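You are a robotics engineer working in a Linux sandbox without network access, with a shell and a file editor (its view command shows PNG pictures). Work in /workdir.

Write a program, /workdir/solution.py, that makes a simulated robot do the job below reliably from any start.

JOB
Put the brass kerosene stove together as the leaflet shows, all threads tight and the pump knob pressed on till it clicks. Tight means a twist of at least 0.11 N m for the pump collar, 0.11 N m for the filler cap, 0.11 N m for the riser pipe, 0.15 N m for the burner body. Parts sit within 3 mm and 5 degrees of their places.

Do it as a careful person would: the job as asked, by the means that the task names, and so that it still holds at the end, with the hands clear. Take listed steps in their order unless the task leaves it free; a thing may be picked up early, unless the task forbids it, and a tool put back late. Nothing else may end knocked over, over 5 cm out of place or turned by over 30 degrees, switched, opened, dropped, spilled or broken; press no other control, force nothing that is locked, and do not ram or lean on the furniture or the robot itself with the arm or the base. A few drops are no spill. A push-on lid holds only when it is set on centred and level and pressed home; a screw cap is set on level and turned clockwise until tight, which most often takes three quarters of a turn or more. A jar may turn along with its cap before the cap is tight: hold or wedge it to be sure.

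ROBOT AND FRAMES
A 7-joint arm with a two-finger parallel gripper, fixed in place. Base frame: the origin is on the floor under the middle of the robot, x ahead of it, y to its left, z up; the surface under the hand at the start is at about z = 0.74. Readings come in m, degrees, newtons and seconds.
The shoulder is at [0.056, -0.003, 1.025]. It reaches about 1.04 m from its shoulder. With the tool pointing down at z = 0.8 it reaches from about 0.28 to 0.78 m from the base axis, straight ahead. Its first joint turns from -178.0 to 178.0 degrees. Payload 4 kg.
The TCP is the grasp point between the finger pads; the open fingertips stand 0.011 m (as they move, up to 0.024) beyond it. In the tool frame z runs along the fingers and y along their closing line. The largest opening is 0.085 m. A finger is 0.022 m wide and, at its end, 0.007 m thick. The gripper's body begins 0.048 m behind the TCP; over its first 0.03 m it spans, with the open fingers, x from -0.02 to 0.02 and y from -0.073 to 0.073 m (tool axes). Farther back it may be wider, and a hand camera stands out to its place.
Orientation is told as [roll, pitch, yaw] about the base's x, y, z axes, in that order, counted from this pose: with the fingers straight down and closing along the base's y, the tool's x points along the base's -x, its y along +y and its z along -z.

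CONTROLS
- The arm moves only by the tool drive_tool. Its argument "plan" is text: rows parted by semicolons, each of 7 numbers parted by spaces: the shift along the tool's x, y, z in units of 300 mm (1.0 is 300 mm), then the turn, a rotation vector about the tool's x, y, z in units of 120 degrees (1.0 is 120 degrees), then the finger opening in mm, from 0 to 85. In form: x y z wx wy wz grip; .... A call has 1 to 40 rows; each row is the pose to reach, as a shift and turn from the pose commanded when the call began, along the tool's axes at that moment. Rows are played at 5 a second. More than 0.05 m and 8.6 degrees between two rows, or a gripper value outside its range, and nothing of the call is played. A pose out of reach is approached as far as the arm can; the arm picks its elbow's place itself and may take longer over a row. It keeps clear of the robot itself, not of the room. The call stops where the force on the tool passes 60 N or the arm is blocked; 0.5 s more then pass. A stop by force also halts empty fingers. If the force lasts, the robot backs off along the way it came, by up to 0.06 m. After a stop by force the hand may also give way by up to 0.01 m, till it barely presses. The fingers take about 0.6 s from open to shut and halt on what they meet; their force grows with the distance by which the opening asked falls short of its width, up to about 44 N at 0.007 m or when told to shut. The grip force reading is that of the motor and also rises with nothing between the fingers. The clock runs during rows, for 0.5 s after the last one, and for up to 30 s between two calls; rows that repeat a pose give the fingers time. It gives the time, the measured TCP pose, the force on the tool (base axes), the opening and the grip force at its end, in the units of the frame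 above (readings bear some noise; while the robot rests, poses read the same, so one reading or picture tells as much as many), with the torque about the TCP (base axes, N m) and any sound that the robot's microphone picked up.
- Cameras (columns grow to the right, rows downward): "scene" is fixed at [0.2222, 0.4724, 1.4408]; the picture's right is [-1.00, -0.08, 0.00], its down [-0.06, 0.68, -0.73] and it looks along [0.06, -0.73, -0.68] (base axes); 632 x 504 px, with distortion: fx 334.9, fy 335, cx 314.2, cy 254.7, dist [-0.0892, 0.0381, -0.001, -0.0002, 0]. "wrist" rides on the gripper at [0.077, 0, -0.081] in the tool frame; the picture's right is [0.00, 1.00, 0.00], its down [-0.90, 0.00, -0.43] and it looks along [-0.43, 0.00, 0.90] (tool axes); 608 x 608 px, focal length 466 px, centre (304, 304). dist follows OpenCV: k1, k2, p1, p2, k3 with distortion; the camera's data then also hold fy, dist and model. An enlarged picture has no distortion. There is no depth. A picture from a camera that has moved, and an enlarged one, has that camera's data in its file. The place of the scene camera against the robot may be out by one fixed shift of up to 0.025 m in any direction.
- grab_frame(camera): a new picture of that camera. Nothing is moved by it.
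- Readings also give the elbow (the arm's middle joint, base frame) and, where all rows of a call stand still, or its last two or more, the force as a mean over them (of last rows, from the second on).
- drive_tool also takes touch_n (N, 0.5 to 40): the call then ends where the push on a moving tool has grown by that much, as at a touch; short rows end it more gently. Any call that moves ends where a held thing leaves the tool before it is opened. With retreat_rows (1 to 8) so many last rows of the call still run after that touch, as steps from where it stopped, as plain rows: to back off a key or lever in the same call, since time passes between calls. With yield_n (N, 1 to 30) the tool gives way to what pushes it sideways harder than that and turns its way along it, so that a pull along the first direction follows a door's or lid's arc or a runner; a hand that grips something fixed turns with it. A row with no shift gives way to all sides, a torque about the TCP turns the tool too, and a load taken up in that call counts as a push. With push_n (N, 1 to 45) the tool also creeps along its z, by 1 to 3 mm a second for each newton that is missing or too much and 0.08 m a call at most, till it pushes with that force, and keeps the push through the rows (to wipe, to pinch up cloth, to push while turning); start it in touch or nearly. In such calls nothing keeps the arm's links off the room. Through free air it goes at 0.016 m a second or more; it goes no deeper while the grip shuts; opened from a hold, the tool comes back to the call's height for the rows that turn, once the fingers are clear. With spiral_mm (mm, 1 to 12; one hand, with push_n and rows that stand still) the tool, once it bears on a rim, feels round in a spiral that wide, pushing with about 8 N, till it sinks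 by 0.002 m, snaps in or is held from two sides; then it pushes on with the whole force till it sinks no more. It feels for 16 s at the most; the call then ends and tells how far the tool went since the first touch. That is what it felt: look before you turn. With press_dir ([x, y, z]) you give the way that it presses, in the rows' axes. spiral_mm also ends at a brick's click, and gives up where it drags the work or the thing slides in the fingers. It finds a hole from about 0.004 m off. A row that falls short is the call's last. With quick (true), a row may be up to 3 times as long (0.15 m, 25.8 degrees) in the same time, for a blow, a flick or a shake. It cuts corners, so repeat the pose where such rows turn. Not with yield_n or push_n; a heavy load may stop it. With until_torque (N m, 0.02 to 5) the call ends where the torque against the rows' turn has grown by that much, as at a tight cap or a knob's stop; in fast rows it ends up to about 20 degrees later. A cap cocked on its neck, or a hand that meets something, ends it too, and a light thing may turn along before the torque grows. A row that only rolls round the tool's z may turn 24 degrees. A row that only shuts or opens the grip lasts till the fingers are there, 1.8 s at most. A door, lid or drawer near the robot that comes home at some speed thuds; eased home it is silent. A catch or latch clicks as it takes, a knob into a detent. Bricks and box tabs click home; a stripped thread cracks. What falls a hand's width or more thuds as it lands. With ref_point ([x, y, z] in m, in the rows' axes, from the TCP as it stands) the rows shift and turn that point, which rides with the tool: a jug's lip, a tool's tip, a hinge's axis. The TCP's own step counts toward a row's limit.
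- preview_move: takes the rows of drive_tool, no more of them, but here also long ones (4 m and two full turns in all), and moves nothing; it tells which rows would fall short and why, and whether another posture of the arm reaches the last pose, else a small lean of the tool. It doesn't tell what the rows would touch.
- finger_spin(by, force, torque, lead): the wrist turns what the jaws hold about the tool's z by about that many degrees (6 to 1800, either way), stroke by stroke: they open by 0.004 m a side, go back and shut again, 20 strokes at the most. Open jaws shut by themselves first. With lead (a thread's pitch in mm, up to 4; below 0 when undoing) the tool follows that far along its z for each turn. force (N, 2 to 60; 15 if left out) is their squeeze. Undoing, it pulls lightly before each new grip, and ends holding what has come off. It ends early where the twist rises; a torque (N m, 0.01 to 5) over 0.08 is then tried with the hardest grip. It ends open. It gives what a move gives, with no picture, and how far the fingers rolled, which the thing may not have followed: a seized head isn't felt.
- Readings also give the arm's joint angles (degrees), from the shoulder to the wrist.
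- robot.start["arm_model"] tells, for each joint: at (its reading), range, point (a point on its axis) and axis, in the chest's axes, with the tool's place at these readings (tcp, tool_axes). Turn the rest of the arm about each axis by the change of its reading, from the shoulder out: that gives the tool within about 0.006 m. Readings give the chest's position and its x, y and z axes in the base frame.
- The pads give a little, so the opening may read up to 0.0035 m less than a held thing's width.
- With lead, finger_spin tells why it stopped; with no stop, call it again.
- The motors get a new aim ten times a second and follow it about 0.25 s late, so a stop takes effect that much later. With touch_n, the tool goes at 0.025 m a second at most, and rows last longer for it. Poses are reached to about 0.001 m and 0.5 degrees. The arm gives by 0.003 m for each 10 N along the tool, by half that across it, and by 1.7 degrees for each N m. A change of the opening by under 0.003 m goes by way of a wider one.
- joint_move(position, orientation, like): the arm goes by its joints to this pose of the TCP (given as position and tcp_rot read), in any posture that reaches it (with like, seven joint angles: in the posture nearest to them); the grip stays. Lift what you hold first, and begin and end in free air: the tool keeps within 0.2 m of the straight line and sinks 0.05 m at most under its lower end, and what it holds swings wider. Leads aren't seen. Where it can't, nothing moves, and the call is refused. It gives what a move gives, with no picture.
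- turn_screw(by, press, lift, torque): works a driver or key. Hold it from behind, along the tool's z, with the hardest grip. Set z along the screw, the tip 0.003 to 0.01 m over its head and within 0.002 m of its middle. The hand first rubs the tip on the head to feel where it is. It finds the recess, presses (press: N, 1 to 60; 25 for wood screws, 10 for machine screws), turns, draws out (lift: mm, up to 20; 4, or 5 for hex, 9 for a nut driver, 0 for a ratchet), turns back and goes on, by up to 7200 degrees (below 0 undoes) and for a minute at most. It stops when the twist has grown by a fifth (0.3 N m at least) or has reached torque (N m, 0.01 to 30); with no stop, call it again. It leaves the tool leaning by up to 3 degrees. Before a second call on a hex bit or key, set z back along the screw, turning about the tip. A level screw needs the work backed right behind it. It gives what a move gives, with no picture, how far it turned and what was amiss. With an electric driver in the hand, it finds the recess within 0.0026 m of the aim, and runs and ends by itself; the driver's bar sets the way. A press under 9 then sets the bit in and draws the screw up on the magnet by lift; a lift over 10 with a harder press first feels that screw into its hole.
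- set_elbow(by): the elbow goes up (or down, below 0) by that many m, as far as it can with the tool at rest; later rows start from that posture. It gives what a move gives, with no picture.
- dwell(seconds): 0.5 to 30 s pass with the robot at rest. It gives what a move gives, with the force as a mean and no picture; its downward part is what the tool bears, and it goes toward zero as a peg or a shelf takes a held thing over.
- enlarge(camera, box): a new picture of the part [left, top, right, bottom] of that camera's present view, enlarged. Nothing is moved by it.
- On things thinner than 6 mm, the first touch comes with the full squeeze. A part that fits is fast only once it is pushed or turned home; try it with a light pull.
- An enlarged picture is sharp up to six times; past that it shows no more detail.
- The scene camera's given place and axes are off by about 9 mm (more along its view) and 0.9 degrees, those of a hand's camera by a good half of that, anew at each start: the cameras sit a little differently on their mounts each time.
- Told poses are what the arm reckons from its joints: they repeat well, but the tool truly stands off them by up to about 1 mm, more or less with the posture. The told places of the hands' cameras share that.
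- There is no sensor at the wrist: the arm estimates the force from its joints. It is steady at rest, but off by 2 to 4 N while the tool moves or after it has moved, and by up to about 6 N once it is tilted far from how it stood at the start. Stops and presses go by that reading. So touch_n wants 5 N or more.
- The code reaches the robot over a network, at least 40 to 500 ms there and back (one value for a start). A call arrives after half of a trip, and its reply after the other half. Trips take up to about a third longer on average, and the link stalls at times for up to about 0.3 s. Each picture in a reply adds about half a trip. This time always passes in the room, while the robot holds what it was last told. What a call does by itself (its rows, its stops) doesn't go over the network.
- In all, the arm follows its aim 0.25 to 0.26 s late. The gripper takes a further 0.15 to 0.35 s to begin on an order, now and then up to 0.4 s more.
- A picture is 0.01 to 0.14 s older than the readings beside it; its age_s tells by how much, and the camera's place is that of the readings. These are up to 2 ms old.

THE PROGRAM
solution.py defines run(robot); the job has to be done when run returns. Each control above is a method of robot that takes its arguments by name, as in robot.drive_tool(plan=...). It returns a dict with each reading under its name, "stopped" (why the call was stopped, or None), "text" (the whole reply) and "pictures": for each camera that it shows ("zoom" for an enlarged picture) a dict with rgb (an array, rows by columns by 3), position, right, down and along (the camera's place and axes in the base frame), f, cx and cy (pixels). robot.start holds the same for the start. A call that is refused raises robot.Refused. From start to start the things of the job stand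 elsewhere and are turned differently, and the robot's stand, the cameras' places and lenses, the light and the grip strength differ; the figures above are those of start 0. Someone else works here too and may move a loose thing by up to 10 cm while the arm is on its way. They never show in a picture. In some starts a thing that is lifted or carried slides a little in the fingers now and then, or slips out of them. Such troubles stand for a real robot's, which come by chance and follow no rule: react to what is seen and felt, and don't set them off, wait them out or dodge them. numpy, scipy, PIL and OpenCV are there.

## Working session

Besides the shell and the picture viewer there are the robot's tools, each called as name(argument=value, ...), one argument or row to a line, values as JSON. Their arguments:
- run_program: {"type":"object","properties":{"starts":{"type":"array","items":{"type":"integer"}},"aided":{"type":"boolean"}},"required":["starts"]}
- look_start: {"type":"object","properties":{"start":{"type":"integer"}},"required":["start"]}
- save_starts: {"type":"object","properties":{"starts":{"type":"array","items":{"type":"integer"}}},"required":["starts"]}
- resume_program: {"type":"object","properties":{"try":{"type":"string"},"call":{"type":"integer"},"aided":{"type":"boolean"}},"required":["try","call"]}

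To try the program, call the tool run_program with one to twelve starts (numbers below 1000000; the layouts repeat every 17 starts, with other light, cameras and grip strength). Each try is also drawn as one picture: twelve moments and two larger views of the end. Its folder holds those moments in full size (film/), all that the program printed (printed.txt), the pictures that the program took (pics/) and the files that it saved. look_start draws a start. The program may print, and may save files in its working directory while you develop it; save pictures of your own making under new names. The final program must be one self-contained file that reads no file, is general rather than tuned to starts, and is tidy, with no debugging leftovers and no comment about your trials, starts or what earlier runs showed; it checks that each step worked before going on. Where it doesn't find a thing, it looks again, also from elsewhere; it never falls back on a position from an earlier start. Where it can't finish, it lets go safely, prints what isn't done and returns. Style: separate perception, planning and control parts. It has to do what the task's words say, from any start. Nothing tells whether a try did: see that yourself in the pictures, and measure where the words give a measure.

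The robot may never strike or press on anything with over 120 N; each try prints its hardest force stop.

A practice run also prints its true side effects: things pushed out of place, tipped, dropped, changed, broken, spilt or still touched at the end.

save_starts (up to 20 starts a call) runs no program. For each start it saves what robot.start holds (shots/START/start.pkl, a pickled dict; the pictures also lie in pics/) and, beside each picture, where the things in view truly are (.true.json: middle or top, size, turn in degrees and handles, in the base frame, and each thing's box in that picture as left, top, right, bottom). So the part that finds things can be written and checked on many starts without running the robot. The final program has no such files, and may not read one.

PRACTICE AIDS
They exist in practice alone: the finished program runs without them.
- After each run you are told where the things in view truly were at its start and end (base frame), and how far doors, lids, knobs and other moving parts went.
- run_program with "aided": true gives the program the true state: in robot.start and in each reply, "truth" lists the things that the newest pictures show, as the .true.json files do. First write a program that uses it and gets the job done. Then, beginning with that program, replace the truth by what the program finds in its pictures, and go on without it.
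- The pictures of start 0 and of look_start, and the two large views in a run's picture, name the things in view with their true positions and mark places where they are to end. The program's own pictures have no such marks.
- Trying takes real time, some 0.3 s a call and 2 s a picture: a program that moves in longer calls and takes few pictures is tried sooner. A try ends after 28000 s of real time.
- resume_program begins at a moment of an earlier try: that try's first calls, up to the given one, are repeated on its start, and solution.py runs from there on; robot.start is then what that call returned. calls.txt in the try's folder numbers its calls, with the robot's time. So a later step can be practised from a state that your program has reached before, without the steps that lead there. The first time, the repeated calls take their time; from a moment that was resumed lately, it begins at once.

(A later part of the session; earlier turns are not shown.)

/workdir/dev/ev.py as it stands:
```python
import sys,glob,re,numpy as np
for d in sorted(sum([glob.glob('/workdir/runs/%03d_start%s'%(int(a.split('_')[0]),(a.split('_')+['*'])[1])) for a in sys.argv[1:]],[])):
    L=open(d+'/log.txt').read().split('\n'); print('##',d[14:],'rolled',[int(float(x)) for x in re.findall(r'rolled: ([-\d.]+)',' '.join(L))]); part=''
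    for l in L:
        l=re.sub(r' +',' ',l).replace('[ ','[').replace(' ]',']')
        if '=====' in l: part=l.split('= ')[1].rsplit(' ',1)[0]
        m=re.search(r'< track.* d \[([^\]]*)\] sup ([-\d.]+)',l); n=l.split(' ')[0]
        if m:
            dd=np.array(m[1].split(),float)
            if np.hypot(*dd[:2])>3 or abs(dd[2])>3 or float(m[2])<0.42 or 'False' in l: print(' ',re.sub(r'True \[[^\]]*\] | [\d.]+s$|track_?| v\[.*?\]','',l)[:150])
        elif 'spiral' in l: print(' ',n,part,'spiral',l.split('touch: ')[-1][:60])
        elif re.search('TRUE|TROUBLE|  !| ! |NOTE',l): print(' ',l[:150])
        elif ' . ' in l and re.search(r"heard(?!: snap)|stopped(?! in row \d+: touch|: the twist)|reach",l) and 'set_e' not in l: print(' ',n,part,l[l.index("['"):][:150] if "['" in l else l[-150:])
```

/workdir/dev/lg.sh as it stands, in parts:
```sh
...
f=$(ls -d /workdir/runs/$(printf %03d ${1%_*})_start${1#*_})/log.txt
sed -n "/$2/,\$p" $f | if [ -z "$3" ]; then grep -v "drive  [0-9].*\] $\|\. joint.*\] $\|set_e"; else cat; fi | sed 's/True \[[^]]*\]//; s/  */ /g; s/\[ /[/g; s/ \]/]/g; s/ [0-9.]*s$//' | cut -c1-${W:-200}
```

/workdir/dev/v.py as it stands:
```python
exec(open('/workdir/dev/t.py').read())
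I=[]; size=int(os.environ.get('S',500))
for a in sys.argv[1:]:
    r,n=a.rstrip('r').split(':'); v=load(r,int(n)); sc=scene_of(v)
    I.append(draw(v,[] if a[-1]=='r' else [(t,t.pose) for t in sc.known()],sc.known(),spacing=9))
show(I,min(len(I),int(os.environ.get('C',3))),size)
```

run_program(
  starts=[4,5,3,9,13,0],
  aided=true,
)

```text
start 4: the program ran to its end; ended at 1476 s after 493 calls; force stops 0; side effects: none; picture: runs/025_start4/film.png
truly, at the start (base frame, m): stove tank middle [0.558, 0.236, 0.803], turned 141.0 degrees; pump rod middle [0.424, 0.383, 0.79], turned -57.0 degrees; spirit cup middle [0.531, 0.041, 0.747], turned -28.0 degrees; burner thimble middle [0.892, 0.043, 0.748], turned 52.0 degrees; flame cap middle [0.228, 0.472, 0.752], turned 152.0 degrees; wind shield middle [0.291, 0.329, 0.765], turned 73.0 degrees; stove leg middle [0.399, 0.421, 0.835], turned -57.0 degrees; stove leg middle [0.375, 0.459, 0.835], turned -57.0 degrees; stove leg middle [0.35, 0.496, 0.835], turned -57.0 degrees; pan ring middle [0.802, 0.161, 0.75], turned 132.0 degrees; filler cap middle [0.633, 0.397, 0.75], turned -102.0 degrees; riser pipe middle [0.449, 0.346, 0.809], turned -57.0 degrees; pump collar middle [0.709, -0.064, 0.748], turned 126.0 degrees; burner body middle [0.644, -0.001, 0.761], turned 111.0 degrees; pump knob middle [0.607, 0.082, 0.753], turned -133.0 degrees; peg block middle [0.399, 0.421, 0.764], turned 123.0 degrees
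truly, at the end (base frame, m): stove tank middle [0.558, 0.236, 0.803], turned 141.0 degrees; spirit cup middle [0.552, 0.228, 0.867], turned 33.0 degrees; flame cap middle [0.551, 0.227, 0.908], turned 100.0 degrees; wind shield middle [0.552, 0.229, 0.895], turned 45.0 degrees; stove leg middle [0.61, 0.301, 0.851], turned -77.0 degrees; stove leg middle [0.458, 0.241, 0.851], turned -78.0 degrees; stove leg middle [0.585, 0.14, 0.851], turned -95.0 degrees; pan ring middle [0.558, 0.235, 0.937], turned 141.0 degrees; filler cap middle [0.608, 0.219, 0.826], turned -108.0 degrees; pump collar middle [0.53, 0.281, 0.863], turned 172.0 degrees; burner body middle [0.551, 0.227, 0.885], turned 107.0 degrees; pump knob middle [0.529, 0.282, 0.9], turned -21.0 degrees; peg block middle [0.399, 0.421, 0.764], turned 123.0 degrees
the hand didn't get there: stopped in row 14: the held thing left the tool; the commanded pose is now the measured one
the burner thimble doesn't go onto its seat
the burner thimble doesn't go onto its seat
the burner thimble isn't seen on its seat
The stove is put together.

start 5: the program ran to its end; ended at 926 s after 313 calls; force stops 0; side effects: none; picture: runs/025_start5/film.png
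truly, at the start (base frame, m): stove tank middle [0.476, 0.278, 0.803], turned -45.0 degrees; pump rod middle [0.356, 0.455, 0.79], turned -39.0 degrees; spirit cup middle [0.498, 0.478, 0.747], turned 156.0 degrees; burner thimble middle [0.574, 0.154, 0.748], turned -63.0 degrees; flame cap middle [0.399, 0.567, 0.752], turned 126.0 degrees; wind shield middle [0.241, 0.428, 0.765], turned -175.0 degrees; stove leg middle [0.321, 0.483, 0.835], turned -39.0 degrees; stove leg middle [0.286, 0.512, 0.835], turned -39.0 degrees; stove leg middle [0.252, 0.541, 0.835], turned -39.0 degrees; pan ring middle [0.867, 0.206, 0.75], turned -45.0 degrees; filler cap middle [0.441, 0.129, 0.75], turned 166.0 degrees; riser pipe middle [0.39, 0.426, 0.809], turned -39.0 degrees; pump collar middle [0.324, 0.348, 0.748], turned 129.0 degrees; burner body middle [0.642, 0.363, 0.761], turned -122.0 degrees; pump knob middle [0.642, 0.017, 0.753], turned -40.0 degrees; peg block middle [0.321, 0.483, 0.764], turned 141.0 degrees
truly, at the end (base frame, m): stove tank middle [0.477, 0.278, 0.803], turned -45.0 degrees; pump rod middle [0.5, 0.23, 0.853], turned -117.0 degrees; spirit cup middle [0.485, 0.286, 0.867], turned 163.0 degrees; flame cap middle [0.486, 0.286, 0.908], turned 101.0 degrees; wind shield middle [0.484, 0.286, 0.895], turned 133.0 degrees; stove leg middle [0.418, 0.219, 0.851], turned -65.0 degrees; stove leg middle [0.575, 0.262, 0.851], turned -84.0 degrees; stove leg middle [0.459, 0.377, 0.851], turned -64.0 degrees; pan ring middle [0.478, 0.279, 0.937], turned -45.0 degrees; filler cap middle [0.429, 0.301, 0.826], turned -177.0 degrees; pump collar middle [0.5, 0.23, 0.863], turned 102.0 degrees; burner body middle [0.485, 0.286, 0.885], turned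 -135.0 degrees; pump knob middle [0.501, 0.23, 0.9], turned 46.0 degrees; peg block middle [0.321, 0.484, 0.764], turned 140.0 degrees; leaflet middle [0.686, 0.562, 0.873], turned -47.0 degrees
The stove is put together.

start 3: the program ran to its end; ended at 966 s after 314 calls; force stops 0; side effects: none; picture: runs/025_start3/film.png
truly, at the start (base frame, m): stove tank middle [0.504, -0.101, 0.803], turned 39.0 degrees; pump rod middle [0.475, 0.141, 0.79], turned -96.0 degrees; spirit cup middle [0.419, -0.284, 0.747], turned -80.0 degrees; burner thimble middle [0.316, -0.185, 0.748], turned 3.0 degrees; flame cap middle [0.556, 0.185, 0.752], turned 128.0 degrees; wind shield middle [0.38, 0.273, 0.765], turned -85.0 degrees; stove leg middle [0.479, 0.185, 0.835], turned -96.0 degrees; stove leg middle [0.484, 0.23, 0.835], turned -96.0 degrees; stove leg middle [0.489, 0.275, 0.835], turned -96.0 degrees; pan ring middle [0.644, -0.427, 0.75], turned 163.0 degrees; filler cap middle [0.34, -0.333, 0.75], turned 55.0 degrees; riser pipe middle [0.47, 0.096, 0.809], turned -96.0 degrees; pump collar middle [0.42, -0.371, 0.748], turned 126.0 degrees; burner body middle [0.346, -0.435, 0.761], turned 173.0 degrees; pump knob middle [0.28, -0.034, 0.753], turned -12.0 degrees; idli plate middle [0.37, -0.652, 0.754], turned -90.0 degrees
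truly, at the end (base frame, m): stove tank middle [0.505, -0.102, 0.803], turned 39.0 degrees; spirit cup middle [0.498, -0.093, 0.867], turned -52.0 degrees; flame cap middle [0.498, -0.093, 0.908], turned 96.0 degrees; wind shield middle [0.498, -0.093, 0.895], turned -135.0 degrees; stove leg middle [0.557, -0.165, 0.851], turned -140.0 degrees; stove leg middle [0.531, -0.005, 0.851], turned -121.0 degrees; stove leg middle [0.404, -0.107, 0.851], turned -151.0 degrees; pan ring middle [0.501, -0.083, 0.937], turned 159.0 degrees; filler cap middle [0.477, -0.147, 0.826], turned 87.0 degrees; riser pipe middle [0.497, -0.093, 0.844], turned -110.0 degrees; pump collar middle [0.555, -0.084, 0.863], turned 167.0 degrees; burner body middle [0.497, -0.093, 0.885], turned -165.0 degrees; pump knob middle [0.555, -0.084, 0.9], turned -13.0 degrees; peg block middle [0.479, 0.186, 0.764], turned 84.0 degrees; leaflet middle [0.775, 0.046, 0.873], turned -84.0 degrees
The stove is put together.

start 9: the program ran to its end; ended at 1020 s after 339 calls; force stops 0; side effects: none; picture: runs/025_start9/film.png
truly, at the start (base frame, m): stove tank middle [0.33, -0.191, 0.803], turned 93.0 degrees; pump rod middle [0.399, 0.025, 0.79], turned -87.0 degrees; spirit cup middle [0.364, -0.363, 0.747], turned 2.0 degrees; burner thimble middle [0.511, -0.177, 0.748], turned 44.0 degrees; flame cap middle [0.488, 0.134, 0.752], turned -135.0 degrees; wind shield middle [0.255, 0.079, 0.765], turned 165.0 degrees; stove leg middle [0.397, 0.07, 0.835], turned -87.0 degrees; stove leg middle [0.395, 0.115, 0.835], turned -87.0 degrees; stove leg middle [0.393, 0.16, 0.835], turned -87.0 degrees; pan ring middle [0.575, -0.493, 0.75], turned -143.0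 degrees; filler cap middle [0.289, -0.572, 0.75], turned -106.0 degrees; riser pipe middle [0.4, -0.02, 0.809], turned -87.0 degrees; pump collar middle [0.291, -0.379, 0.748], turned 13.0 degrees; burner body middle [0.226, -0.412, 0.761], turned 167.0 degrees; pump knob middle [0.355, -0.502, 0.753], turned 132.0 degrees; leaflet middle [0.668, -0.024, 0.873], turned -94.0 degrees
truly, at the end (base frame, m): stove tank middle [0.33, -0.191, 0.803], turned 93.0 degrees; spirit cup middle [0.318, -0.191, 0.867], turned -15.0 degrees; flame cap middle [0.318, -0.192, 0.908], turned 169.0 degrees; wind shield middle [0.319, -0.192, 0.895], turned 110.0 degrees; stove leg middle [0.412, -0.186, 0.851], turned -127.0 degrees; stove leg middle [0.267, -0.113, 0.851], turned -132.0 degrees; stove leg middle [0.276, -0.275, 0.851], turned -166.0 degrees; pan ring middle [0.313, -0.183, 0.937], turned -147.0 degrees; filler cap middle [0.35, -0.24, 0.826], turned -70.0 degrees; riser pipe middle [0.318, -0.191, 0.844], turned -116.0 degrees; pump collar middle [0.344, -0.139, 0.863], turned 50.0 degrees; burner body middle [0.318, -0.191, 0.885], turned 176.0 degrees; pump knob middle [0.345, -0.139, 0.9], turned -134.0 degrees; peg block middle [0.396, 0.07, 0.764], turned 92.0 degrees
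The stove is put together.

start 13: the program ran to its end; ended at 1248 s after 462 calls; force stops 0; side effects: none; picture: runs/025_start13/film.png
truly, at the start (base frame, m): wind shield middle [0.351, 0.37, 0.765], turned 68.0 degrees; stove leg middle [0.341, 0.566, 0.835], turned -53.0 degrees; pan ring middle [0.788, 0.193, 0.75], turned -38.0 degrees; burner body middle [0.627, 0.025, 0.761], turned 92.0 degrees; pump knob middle [0.558, 0.083, 0.753], turned 66.0 degrees; idli plate middle [0.829, -0.094, 0.754], turned -45.0 degrees
truly, at the end (base frame, m): stove tank middle [0.554, 0.426, 0.803], turned -139.0 degrees; stove leg middle [0.546, 0.454, 0.815], turned -126.0 degrees; pan ring middle [0.788, 0.193, 0.75], turned -38.0 degrees; riser pipe middle [0.562, 0.417, 0.844], turned -78.0 degrees
the hand didn't get there: stopped in row 6: the held thing left the tool; the commanded pose is now the measured one
the hand didn't get there: stopped in row 14: the held thing left the tool; the commanded pose is now the measured one
the stove leg doesn't go onto its seat
the hand can't get at the stove leg
the hand didn't get there: out of reach
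the stove leg isn't seen on its seat
the stove leg isn't to be seen
the stove leg isn't to be seen
Stopped, since the stove leg couldn't be put on. Not put on: stove leg, stove leg, stove leg, pan ring.

start 0: the program ran to its end; ended at 899 s after 307 calls; force stops 0; side effects: none; picture: runs/025_start0/film.png
truly, at the start (base frame, m): stove tank middle [0.318, -0.063, 0.803], turned 176.0 degrees; pump rod middle [0.429, 0.131, 0.79], turned -89.0 degrees; spirit cup middle [0.375, -0.29, 0.747], turned 86.0 degrees; burner thimble middle [0.28, -0.415, 0.748], turned -143.0 degrees; flame cap middle [0.527, 0.177, 0.752], turned 168.0 degrees; wind shield middle [0.285, 0.165, 0.765], turned -163.0 degrees; stove leg middle [0.428, 0.176, 0.835], turned -89.0 degrees; stove leg middle [0.427, 0.221, 0.835], turned -89.0 degrees; stove leg middle [0.426, 0.266, 0.835], turned -89.0 degrees; pan ring middle [0.611, -0.411, 0.75], turned 50.0 degrees; filler cap middle [0.306, -0.208, 0.75], turned 53.0 degrees; riser pipe middle [0.429, 0.086, 0.809], turned -89.0 degrees; pump collar middle [0.393, -0.212, 0.748], turned 27.0 degrees; burner body middle [0.547, -0.168, 0.761], turned -3.0 degrees; pump knob middle [0.421, -0.457, 0.753], turned 16.0 degrees; idli plate middle [0.32, -0.652, 0.754], turned -90.0 degrees
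truly, at the end (base frame, m): stove tank middle [0.317, -0.063, 0.803], turned 176.0 degrees; pump rod middle [0.268, -0.042, 0.853], turned -154.0 degrees; spirit cup middle [0.317, -0.075, 0.867], turned 111.0 degrees; flame cap middle [0.317, -0.075, 0.908], turned 134.0 degrees; wind shield middle [0.318, -0.075, 0.895], turned 143.0 degrees; stove leg middle [0.322, 0.019, 0.851], turned -103.0 degrees; stove leg middle [0.232, -0.116, 0.851], turned -154.0 degrees; stove leg middle [0.395, -0.126, 0.851], turned -155.0 degrees; pan ring middle [0.326, -0.08, 0.937], turned 57.0 degrees; filler cap middle [0.369, -0.049, 0.826], turned 102.0 degrees; riser pipe middle [0.317, -0.075, 0.844], turned -114.0 degrees; pump collar middle [0.268, -0.043, 0.863], turned 47.0 degrees; burner body middle [0.317, -0.075, 0.885], turned -24.0 degrees; pump knob middle [0.268, -0.042, 0.9], turned 53.0 degrees; peg block middle [0.427, 0.176, 0.764], turned 91.0 degrees
The stove is put together.
```

```bash
cd /workdir && export OMP_NUM_THREADS=1; python3 dev/ev.py 25
```

```text
## 025_start0 rolled [950, 119, 970, 95, 880, 189, 880, 219]
  57 < seated filler cap d [0. 0.1 -4.4] sup 0.77 err [-0.3 1.4 -0.2] tilt 0.0/0
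  83 < seated riser pipe d [-0.3 -0.2 -4.2] sup 0.58 err [-0.3 0.5 -0.5] tilt 0.0/0
  127 < seated pump collar d [0.4 -0.2 -4.5] sup 0.72 err [-0.2 1.3 0.] tilt 0.0/0
  166 < seated burner body d [-0.7 -0.3 -4.7] sup 0.45 err [-0.8 1. -1.] tilt 0.0/0
## 025_start13 rolled [880, 192, 890, 180, 900, 144, 890, 193]
  2 ! the robot refused joint_move: it found no way there; nothing moved
  57 < seated filler cap d [-0.2 0.1 -4.6] sup 0.77 err [0.2 -0.4 -0.2] tilt 0.0/0
  83 < seated riser pipe d [-0.4 -0.5 -4.8] sup 0.67 err [0.5 -0.4 -0.5] tilt 0.0/0
  107 TRUE MOVE pump collar [0.422, 0.318, 0.748] [0.427, 0.315, 0.748] yaw 31.0 26.0 tilt 0
  107 pump collar ['stopped in row 6: the held thing left the tool']
  107 TROUBLE in grasp the hand didn't get there: stopped in row 6: the held thing left the tool; the commanded pose is now the measured one
  107 TROUBLE in fetch the hand didn't get there: stopped in row 6: the held thing left the tool; the commanded pose is now the measured one
  140 < seated pump collar d [-0.6 -0.4 -4.7] sup 0.66 err [0.2 -0.9 0.] tilt 0.0/0
  178 < seated burner body d [-0.1 0.3 -3.5] sup 0.56 err [0.3 -0.5 -1.] tilt 0.0/0
  227 wind shield spiral [0.0008, 0.0027, -0.0041]', 'stopped in row 5: it sank and b
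  239 TRUE MOVE pump knob [0.558, 0.083, 0.804] [0.52, 0.256, 0.753] yaw 66.0 85.0 tilt 0
  239 pump knob ['heard: thud', 'stopped in row 14: the held thing left the tool']
  239 TROUBLE in aim the hand didn't get there: stopped in row 14: the held thing left the tool; the commanded pose is now the measured one
  239 TROUBLE in insert the hand didn't get there: stopped in row 14: the held thing left the tool; the commanded pose is now the measured one
  277 < held stove leg d [1.5 -1.3 -5.2] sup 0.51 err [0.5 -1.2 -4.3] tilt 0.6/0
  294 < held stove leg d [-0.5 -0.7 -3.1] sup 0.53 err [-1.2 -2.9 -7.3] tilt 0.3/0
  300 TROUBLE in insert the stove leg doesn't go onto its seat
  310 TROUBLE in choose_transfer the hand can't get at the stove leg
  310 TROUBLE in approach the hand can't get at the stove leg
  310 TROUBLE in fetch the hand can't get at the stove leg
  334 <  stove leg d [6.5 -2.9 0.] sup 0.66 err [0.5 -3.9 -0.1] tilt 90.3/90
  342 < held stove leg d [-1.8 3.6 1.] sup 0.48 err [-3.3 4.3 5.3] tilt 1.2/178
  346 stove leg spiral [-0.0008, -0.0023, -0.0068]', 'stopped in row 5: it sank and
  348 stove leg spiral [0.0004, -0.0018, -0.0017]']
  351 stove leg ['out of reach, approached as far as the arm can: row 5 (row 5: joint 4, 6 at its end (1 is at the shoulder); short by 0.018 m and 0.0 degrees)']
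  351 TROUBLE in aim the hand didn't get there: out of reach
  351 TROUBLE in insert the hand didn't get there: out of reach
  355 stove leg ['heard: thud']
  366 <  stove leg d [-0.2 3.4 0.] sup 0.61 err [-0.4 -0.9 -0.2] tilt 90.0/90
  379 stove leg spiral [-0.0048, 0.0024, -0.0149]', 'stopped in row 5: it sank and 
  381 stove leg spiral [0.007, -0.0051, -0.0798]']
  385 < seated stove leg False [526.6 466.6 741.8] d [0. 0. 0.] sup 0.09 err [-33.5 23.4 14.] tilt 11.5/90
  389 < seated stove leg False [526.6 466.6 741.8] d [0. 0. 0.] sup 0.06 err [-33.5 23.4 14.] tilt 11.5/90
  389 TROUBLE in inspect the stove leg isn't seen on its seat
  401 ! the robot refused joint_move: it found no way there; nothing moved
  421 TROUBLE in search the stove leg isn't to be seen
  421 TROUBLE in approach the stove leg isn't to be seen
  421 TROUBLE in fetch the stove leg isn't to be seen
  436 ! the robot refused joint_move: it found no way there; nothing moved
  456 TROUBLE in search the stove leg isn't to be seen
  456 TROUBLE in approach the stove leg isn't to be seen
  456 TROUBLE in fetch the stove leg isn't to be seen
## 025_start3 rolled [930, 144, 930, 143, 920, 144, 930, 143]
  62 < seated filler cap d [0.6 0.1 -4.3] sup 0.83 err [-0.4 1.7 -0.2] tilt 0.0/0
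  86 < seated riser pipe d [0.3 -0.4 -4.5] sup 0.61 err [-0.6 1.6 -0.5] tilt 0.0/0
  132 < seated pump collar d [0.9 0.7 -3.9] sup 0.70 err [-1.1 0.9 0.] tilt 0.0/0
  172 < seated burner body d [0.1 0.1 -5.] sup 0.53 err [-0.4 1.4 -1.] tilt 0.0/0
  291 < held stove leg d [-1.3 1. -4.] sup 0.49 err [-3.6 2.2 -3.7] tilt 1.3/0
  297 < seated stove leg d [-0.3 -0.5 3.6] sup 0.53 err [-0.2 0.6 -0.] tilt 0.1/0
## 025_start4 rolled [900, 162, 910, 143, 910, 143, 910, 181]
  61 < seated filler cap d [-0. -0.1 -3.9] sup 0.81 err [-0.4 -0.7 -0.2] tilt 0.0/0
  82 < seated riser pipe d [-0.2 -0.2 -4.4] sup 0.59 err [0.2 -1.4 -0.5] tilt 0.0/0
  125 < seated pump collar d [0.2 0.1 -4.6] sup 0.75 err [0.2 -1. 0.] tilt 0.0/0
  168 < seated burner body d [0.1 0.4 -3.8] sup 0.54 err [0.5 -0.5 -1.] tilt 0.0/0
  176 TRUE MOVE burner thimble [0.892, 0.041, 0.797] [0.69, 0.356, 0.748] yaw 51.0 -154.0 tilt 180
  176 burner thimble ['heard: thud', 'stopped in row 14: the held thing left the tool']
  176 TROUBLE in aim the hand didn't get there: stopped in row 14: the held thing left the tool; the commanded pose is now the measured one
  176 TROUBLE in insert the hand didn't get there: stopped in row 14: the held thing left the tool; the commanded pose is now the measured one
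  199 burner thimble spiral [-0.0019, -0.003, -0.0001]']
  201 burner thimble spiral [-0.0018, -0.0031, -0.0002]']
  211 burner thimble spiral [-0.0016, -0.0028, -0.0001]']
  213 burner thimble spiral [0.0021, -0.0035, -0.0001]']
  222 burner thimble spiral [-0.0017, -0.0029, 0.0]']
  224 burner thimble spiral [-0.0012, -0.0034, -0.0001]']
  226 TROUBLE in insert the burner thimble doesn't go onto its seat
  227 TRUE MOVE burner thimble [0.545, 0.223, 0.93] [0.655, -0.058, 0.748] yaw -163.0 55.0 tilt 180
  228 burner thimble ['stopped in row 1: the held thing left the tool']
  252 burner thimble spiral [0.0028, -0.0026, 0.0]']
  254 burner thimble spiral [0.0031, -0.0021, 0.0]']
  259 < held burner thimble d [-2.4 -1. -6.3] sup 0.52 err [-2.6 -2.8 -3.9] tilt 3.2/179
  263 burner thimble spiral [0.0026, -0.0026, -0.0002]']
  265 burner thimble spiral [0.0028, -0.0031, 0.0]']
  275 burner thimble spiral [-0.0018, -0.0028, 0.0]']
  277 burner thimble spiral [0.0022, -0.0035, 0.0]']
  279 TROUBLE in insert the burner thimble doesn't go onto its seat
  281 TRUE MOVE burner thimble [0.657, -0.059, 0.781] [0.659, -0.058, 0.748] yaw 60.0 60.0 tilt 179
  302 < held burner thimble d [-1.8 -2.3 -4.9] sup 0.51 err [-3.2 -2.4 -3.6] tilt 5.3/178
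  306 burner thimble spiral [-0.0003, -0.0049, 0.0]']
  308 burner thimble spiral [-0.0013, -0.004, 0.0001]']
  313 < held burner thimble d [-3.5 -1.2 -7.3] sup 0.46 err [-6.4 -4.3 -10.7] tilt 5.9/176
  317 TRUE MOVE burner thimble [0.559, 0.23, 0.914] [0.666, 0.281, 0.754] yaw 94.0 116.0 tilt 20
  318 TRUE MOVE burner thimble [0.666, 0.281, 0.754] [0.663, 0.287, 0.748] yaw 116.0 120.0 tilt 0
  319 < seated burner thimble False [551.4 226.1 895.8] d [0. 0. 0.] sup 0.08 err [-111.6 -60.9 155.8] tilt 0.2/0
  323 < seated burner thimble False [551.4 226.1 895.8] d [0. 0. 0.] sup 0.14 err [-111.6 -60.9 155.8] tilt 0.2/0
  323 TROUBLE in inspect the burner thimble isn't seen on its seat
  383 wind shield spiral [-0.0006, 0.0022, -0.0035]', 'stopped in row 5: it sank and 
  454 < held stove leg d [-7.4 -2.7 -0.1] sup 0.39 err [-3.7 -1.7 -0.5] tilt 2.3/0
  458 stove leg spiral [-0.0018, -0.0024, -0.001]']
  460 stove leg spiral [0.0023, -0.0008, -0.0007]']
  465 < held stove leg d [2. 0.7 0.] sup 0.36 err [-1. -1.7 -1.6] tilt 1.9/2
## 025_start5 rolled [920, 144, 920, 180, 920, 143, 920, 143]
  62 < seated filler cap d [0.1 0.2 -4.7] sup 0.75 err [0.1 1.7 -0.2] tilt 0.0/0
  83 < seated riser pipe d [0.5 0. -4.2] sup 0.76 err [0.3 1.8 -0.5] tilt 0.0/0
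  127 < seated pump collar d [-0. -0.5 -4.5] sup 0.66 err [0.4 1.5 0.] tilt 0.0/0
  166 < seated burner body d [0. -0.3 -4.] sup 0.60 err [-0.3 1.1 -1.] tilt 0.0/0
  218 wind shield spiral [-0.0024, -0.0019, -0.0005]', 'stopped in row 5: it sank and
## 025_start9 rolled [940, 119, 960, 135, 960, 119, 960, 119]
  62 < seated filler cap d [0.3 0.8 -4.8] sup 0.86 err [-0.6 -0.6 -0.2] tilt 0.0/0
  88 < seated riser pipe d [-0.3 0.4 -4.5] sup 0.73 err [-0.2 -0.4 -0.5] tilt 0.0/0
  131 < seated pump collar d [-0.1 0.9 -4.6] sup 0.74 err [-1.1 -0.2 0.] tilt 0.0/0
  174 < seated burner body d [0.3 0.9 -4.2] sup 0.71 err [-1.4 -0.8 -1.] tilt 0.0/0
  224 wind shield spiral [0.0001, -0.0001, -0.0009]']
  276 < held stove leg d [1. -1.6 -4.] sup 0.49 err [0.3 -1. 19.2] tilt 0.1/0
  282 stove leg spiral [-0.0025, -0.0002, -0.0013]']
  284 stove leg spiral [0.0, -0.002, 0.0]']
  294 stove leg spiral [-0.0023, -0.0003, -0.0002]']
  296 stove leg spiral [-0.0004, -0.0022, 0.0]']
  302 < seated stove leg d [2. 3.6 -20.3] sup 0.73 err [-0.8 -1.5 -0.] tilt 0.2/0
```

```bash
cd /workdir && f(){ awk -v a=$2 -v b=$3 '$1>=a && $1<=b' runs/025_start$1/log.txt | sed 's/True \[[^]]*\]//; s/  */ /g; s/\[ /[/g; s/ \]/]/g; s/ [0-9.]*s$//' | cut -c1-170; echo; }; f 9 270 278; f 13 271 310; f 4 448 456; f 13 104 108;  f 4 173 177
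```

```text
270 . drive 839.1 [394. 113.3 947.9] [0. 0.3 -157.7] F [-4.3 -1.8 -0.4] w 22.0 j [-16. -1.] 
271 . drive {'touch_n': 10} 841.7 [394.2 114.3 912.8] [0.1 -0.3 -157.6] F [-4.3 -1.4 -0.3] w 22.0 j [-16. -3.] 
272 . drive 843.0 [394.2 114.4 912.8] [0.1 -0.3 -157.7] F [-4.1 -0.5 -0.2] w 9.6 j [-16. -3.] 
273 . drive 845.1 [393.9 114.3 962.5] [0.1 -0.3 -157.7] F [-4.1 -3.3 -2.5] w 6.4 j [-16. -1.] 
273 > insert stove leg
273 > aim stove leg
274 . drive 849.9 [253.5 -106.7 1002.] [0. -0.3 153.1] F [-2.8 -1.8 -1.2] w 6.4 j [8. 0.] 
276 < track_held stove leg d [1. -1.6 -4.] sup 0.49 v[276] err [0.3 -1. 19.2] tilt 0.1/0
276 < track tank d [-0.3 -0.1 0.] sup 0.81 v[275, 276] err [-1.8 -0.6 1.5] tilt 0.0/0
276 > lower stove leg
277 . drive 851.9 [265.8 -111.8 1002.6] [0. -0.3 153.1] F [-4.9 -0.2 -1.2] w 6.4 j [8. 0.] 
278 . drive {'touch_n': 7} 854.0 [266.3 -112. 974.1] [0. -0.3 153.1] F [-2.1 -2.6 -3.] w 6.4 j [8. 1.] 

271 . drive 855.5 [340.9 562.5 949.3] [-0.2 7.8 -113.3] F [0.3 -0.2 2.] w 32.1 j [-13. -2.] 
272 . drive {'touch_n': 10} 858.0 [340.1 563.1 913.5] [0.4 7.9 -113.2] F [1. 1. 1.7] w 32.1 j [-12. -3.] 
273 . drive 859.4 [340.2 563.8 914.1] [0.3 8.4 -113.2] F [-1.9 0.2 0.8] w 10.0 j [-13. -3.] 
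274 . drive 861.2 [340. 563.6 964.4] [0.3 8.4 -113.2] F [0.8 0.9 -1.6] w 10.0 j [-13. -2.] 
274 > insert stove leg
274 > aim stove leg
275 . drive 865.5 [490.6 475.1 1003.] [-0.1 7.8 -128.5] F [-1.3 0.5 -0.9] w 10.0 j [-10. 0.] 
277 < track_held stove leg d [1.5 -1.3 -5.2] sup 0.51 v[277] err [0.5 -1.2 -4.3] tilt 0.6/0
277 < track tank d [0.1 0.1 0.] sup 0.74 v[276, 277] err [1.3 -1.7 1.5] tilt 0.0/0
277 > lower stove leg
278 . drive 867.7 [497.9 488.2 1003.3] [0.3 8. -128.5] F [-0.1 0.3 0.] w 10.0 j [-9. 0.] 
279 . drive {'touch_n': 7} 869.8 [498.9 488. 976.9] [0.2 8.5 -128.5] F [-0.3 0.3 0.3] w 10.0 j [-9. 0.] 
280 . drive 870.9 [499. 488.2 976.9] [0.2 8.5 -128.5] F [-0.2 0.5 -0.6] w 10.0 j [-9. 0.] 
281 . drive 871.9 [499.1 488.2 976.9] [0.2 8.5 -128.5] F [-0.1 0.5 -1.1] w 10.0 j [-9. 0.] 
282 . drive 873.0 [497.8 487.4 976.8] [0.2 8.5 -128.5] F [1.6 1.4 -0.8] w 10.0 j [-9. 0.] 
283 . drive {'touch_n': 7} 880.4 [498.3 487.4 931.] [0.2 8.6 -128.5] F [-0.4 1.6 3.4] w 10.0 j [-9. -0.] 
284 . drive {'touch_n': 9} 885.3 [498.5 486.9 989.9] [0.2 8.5 -128.5] F [0.5 0.2 -2.4] w 10.0 j [-9. 0.] 
284 > aim stove leg
285 . drive 887.3 [489.7 475.1 1003.9] [0.3 8.2 -129.] F [-0.1 0.5 -0.9] w 10.0 j [-9. -0.] 
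287 < track_held stove leg d [-0.3 -0.6 0.1] sup 0.53 v[287] err [-0.1 -1.6 -4.3] tilt 0.1/0
287 < track tank d [-0. 0.1 0.] sup 0.74 v[286, 287] err [1.3 -1.6 1.5] tilt 0.0/0
287 > lower stove leg
288 . drive 889.9 [500. 488.6 1003.3] [-0.1 8. -129.] F [-1. 0.4 -2.3] w 10.0 j [-9. 0.] 
289 . drive {'touch_n': 7} 891.9 [498.5 489.3 976.9] [0.4 8.2 -129.] F [-0.5 0.5 0.1] w 10.0 j [-9. -0.] 
290 . drive {'touch_n': 7} 899.4 [498.9 489.4 931.1] [0.4 8.1 -129.] F [-0.2 0.5 4.9] w 10.0 j [-9. -1.] 
291 . drive {'touch_n': 9} 904.2 [498.8 489.1 989.7] [0.4 8.2 -129.] F [-1.3 0.2 -0.9] w 10.0 j [-9. -0.] 
291 > aim stove leg
292 . drive 906.2 [489.6 474.2 1003.] [-0.1 8.1 -128.6] F [0.7 0.6 -1.2] w 10.0 j [-10. 0.] 
294 < track_held stove leg d [-0.5 -0.7 -3.1] sup 0.53 v[294] err [-1.2 -2.9 -7.3] tilt 0.3/0
294 < track tank d [-0. 0. 0.] sup 0.74 v[293, 294] err [1.2 -1.5 1.5] tilt 0.0/0
294 > lower stove leg
295 . drive 908.4 [500.1 489.1 1002.6] [-0.1 8.1 -128.5] F [-0.2 0.1 -0.2] w 10.0 j [-9. 1.] 
296 . drive {'touch_n': 7} 910.2 [499.8 490. 979.8] [0.4 8.1 -128.5] F [-0.5 0.1 0.4] w 10.0 j [-9. 0.] 
297 . drive 911.2 [499.9 490.1 979.9] [0.4 8.1 -128.5] F [-0.6 -0.2 0.4] w 10.0 j [-9. 0.] 
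298 . drive 912.3 [499.3 490.4 980.5] [0.4 8.2 -128.4] F [0.4 0.8 0.] w 10.0 j [-9. 0.] 
299 . drive {'touch_n': 7} 919.8 [499.7 490.3 931.] [0.3 8.5 -128.5] F [1. 0.1 1.8] w 10.0 j [-9. -0.] 
300 . drive {'touch_n': 9} 924.8 [499. 490.4 995.6] [0.3 8.5 -128.5] F [-1.1 0.4 -2.] w 10.0 j [-9. 0.] 
300 TROUBLE in insert the stove leg doesn't go onto its seat
300 > back_off stove leg
300 > set_down 
301 . drive 929.9 [490.2 198.4 947.] [0.5 8. -152.] F [-0.2 1.2 -0.7] w 10.0 j [-4. 1.] 
302 . drive {'touch_n': 7} 935.2 [489.7 198.9 912.9] [0.1 8.3 -152.] F [-0.2 0.7 0.6] w 10.0 j [-4. 1.] 
302 > release 
303 . drive 936.4 [489.8 198.8 913.1] [-0.2 8.7 -152.1] F [0.2 1.3 0.8] w 22.7 j [-4. 2.] 
304 . drive 937.9 [490.8 199.6 957.7] [-0.2 8.7 -152.1] F [-0.5 0.2 -1.5] w 22.7 j [-5. 2.] 
304 > fetch stove leg
304 > approach stove leg
304 > search stove leg
304 > look_round 
305 . drive 940.7 [556.3 128.7 1019.7] [0.3 -0.2 134.5] F [0. 1.4 -1.3] w 22.7 j [14. -55.] 
307 . drive 943.6 [575.1 236.6 1018.1] [0.4 0. -155.4] F [0.3 0.1 0.] w 22.7 j [-3. -1.] 
309 . drive 946.5 [482.1 291.8 1019.7] [0. 0.1 -85.3] F [0.8 1.6 1.3] w 22.7 j [-20. 52.] 
310 < find stove leg d [11.6 10. 8.1] err [0.1 -0.4 -0.2] tilt 90.0/90
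310 > choose_transfer stove leg
310 TROUBLE in choose_transfer the hand can't get at the stove leg
310 TROUBLE in approach the hand can't get at the stove leg
310 TROUBLE in fetch the hand can't get at the stove leg
310 > back_off stove leg

448 . drive 1365.5 [350.3 494.6 948.5] [-0.1 0.2 -116.8] F [0.7 1.6 -0.4] w 31.6 j [-6. 1.] 
449 . drive {'touch_n': 10} 1368.0 [350.2 494.7 913.2] [-0.1 0.2 -116.8] F [-0.8 1.8 -0.1] w 31.6 j [-6. 1.] 
450 . drive 1369.2 [350.2 494.7 913.2] [0. -0.3 -116.8] F [-0.1 2. 0.3] w 10.1 j [-6. 1.] 
451 . drive 1371.2 [350.1 494.7 963.1] [0. -0.3 -116.8] F [0. 1.1 -2.2] w 10.1 j [-6. 1.] 
451 > insert stove leg
451 > aim stove leg
452 . drive 1377.2 [572.2 136.9 1000.8] [-0.1 0. -168.2] F [-0.3 0.7 -1.3] w 10.1 j [10. 1.] 
454 < track_held stove leg d [-7.4 -2.7 -0.1] sup 0.39 v[454] err [-3.7 -1.7 -0.5] tilt 2.3/0
454 < track tank d [0.2 -0.2 0.] sup 0.72 v[453, 454] err [0.2 -1.4 1.5] tilt 0.0/0
454 > lower stove leg
455 . drive 1380.5 [585.2 139.7 1000.8] [-0.2 2.3 -168.7] F [-0.9 0.6 -1.4] w 10.1 j [10. 1.] 
456 . drive {'touch_n': 7} 1382.7 [586. 139.6 971.2] [-0.2 2.3 -168.7] F [0.5 0.8 -0.5] w 10.1 j [10. 1.] 

104 . drive 370.9 [422. 317.6 801.5] [0.2 0.3 -169.9] F [0.8 1.1 0.8] w 52.1 j [-0. -32.] 
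105 . drive {'touch_n': 10} 373.4 [422.3 317.7 766.5] [-0.1 -0.2 -169.9] F [0.2 2.2 1.9] w 52.1 j [-1. -31.] 
106 . drive 375.2 [422.6 318.7 766.8] [-0.1 -0.2 -169.9] F [0.1 0.6 -0.5] w 30.8 j [-1. -31.] 
107 TRUE MOVE pump collar [0.422, 0.318, 0.748] [0.427, 0.315, 0.748] yaw 31.0 26.0 tilt 0
107 . drive 377.4 [422.2 318.6 817.2] [-0.1 -0.2 -169.9] F [-0.1 0.1 -1.7] w 0.0 j [-1. -31.] ['stopped in row 6: the held thing left the tool']
107 TROUBLE in grasp the hand didn't get there: stopped in row 6: the held thing left the tool; the commanded pose is now the measured one
107 TROUBLE in fetch the hand didn't get there: stopped in row 6: the held thing left the tool; the commanded pose is now the measured one
107 > back_off pump collar
107 > release 
108 . drive 378.8 [422.2 318.6 817.2] [-0.1 -0.2 -169.9] F [0.1 -0.8 -1.2] w 42.4 j [-1. -31.] 

173 . drive {'touch_n': 10} 659.1 [886.7 41.6 768.] [-0.1 23.7 -180.] F [-0.9 0.1 -0.6] w 45.6 j [0. -4.] 
174 . drive 660.7 [887.5 41.6 769.3] [-0.1 23.8 -180.] F [-0.5 -0.1 -0.6] w 23.5 j [0. -4.] 
175 . drive 662.5 [887. 41.3 818.] [-0.1 23.7 -179.9] F [-2.1 0.2 -1.3] w 23.5 j [0. -4.] 
175 > insert burner thimble
175 > aim burner thimble
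176 TRUE MOVE burner thimble [0.892, 0.041, 0.797] [0.69, 0.356, 0.748] yaw 51.0 -154.0 tilt 180
176 . drive 665.8 [653.1 159.2 918.5] [0.4 24.3 -161.2] F [-0.4 1. -0.4] w 0.0 j [-6. 1.] ['heard: thud', 'stopped in row 14: the held thing left the tool']
176 TROUBLE in aim the hand didn't get there: stopped in row 14: the held thing left the tool; the commanded pose is now the measured one
176 TROUBLE in insert the hand didn't get there: stopped in row 14: the held thing left the tool; the commanded pose is now the measured one
176 > back_off burner thimble
176 > release 
177 . drive 667.4 [654.2 157.4 917.2] [0.5 24.1 -161.3] F [-0.6 -0.2 -1.4] w 36.1 j [-6. 1.] 
```

```bash
cd /workdir && export OMP_NUM_THREADS=1 && S=500 C=3 python3 dev/v.py 25_9:276r 25_13:277r 25_13:294r 25_4:454r 25_4:465r 25_3:291r
```

```text
(no output)
```

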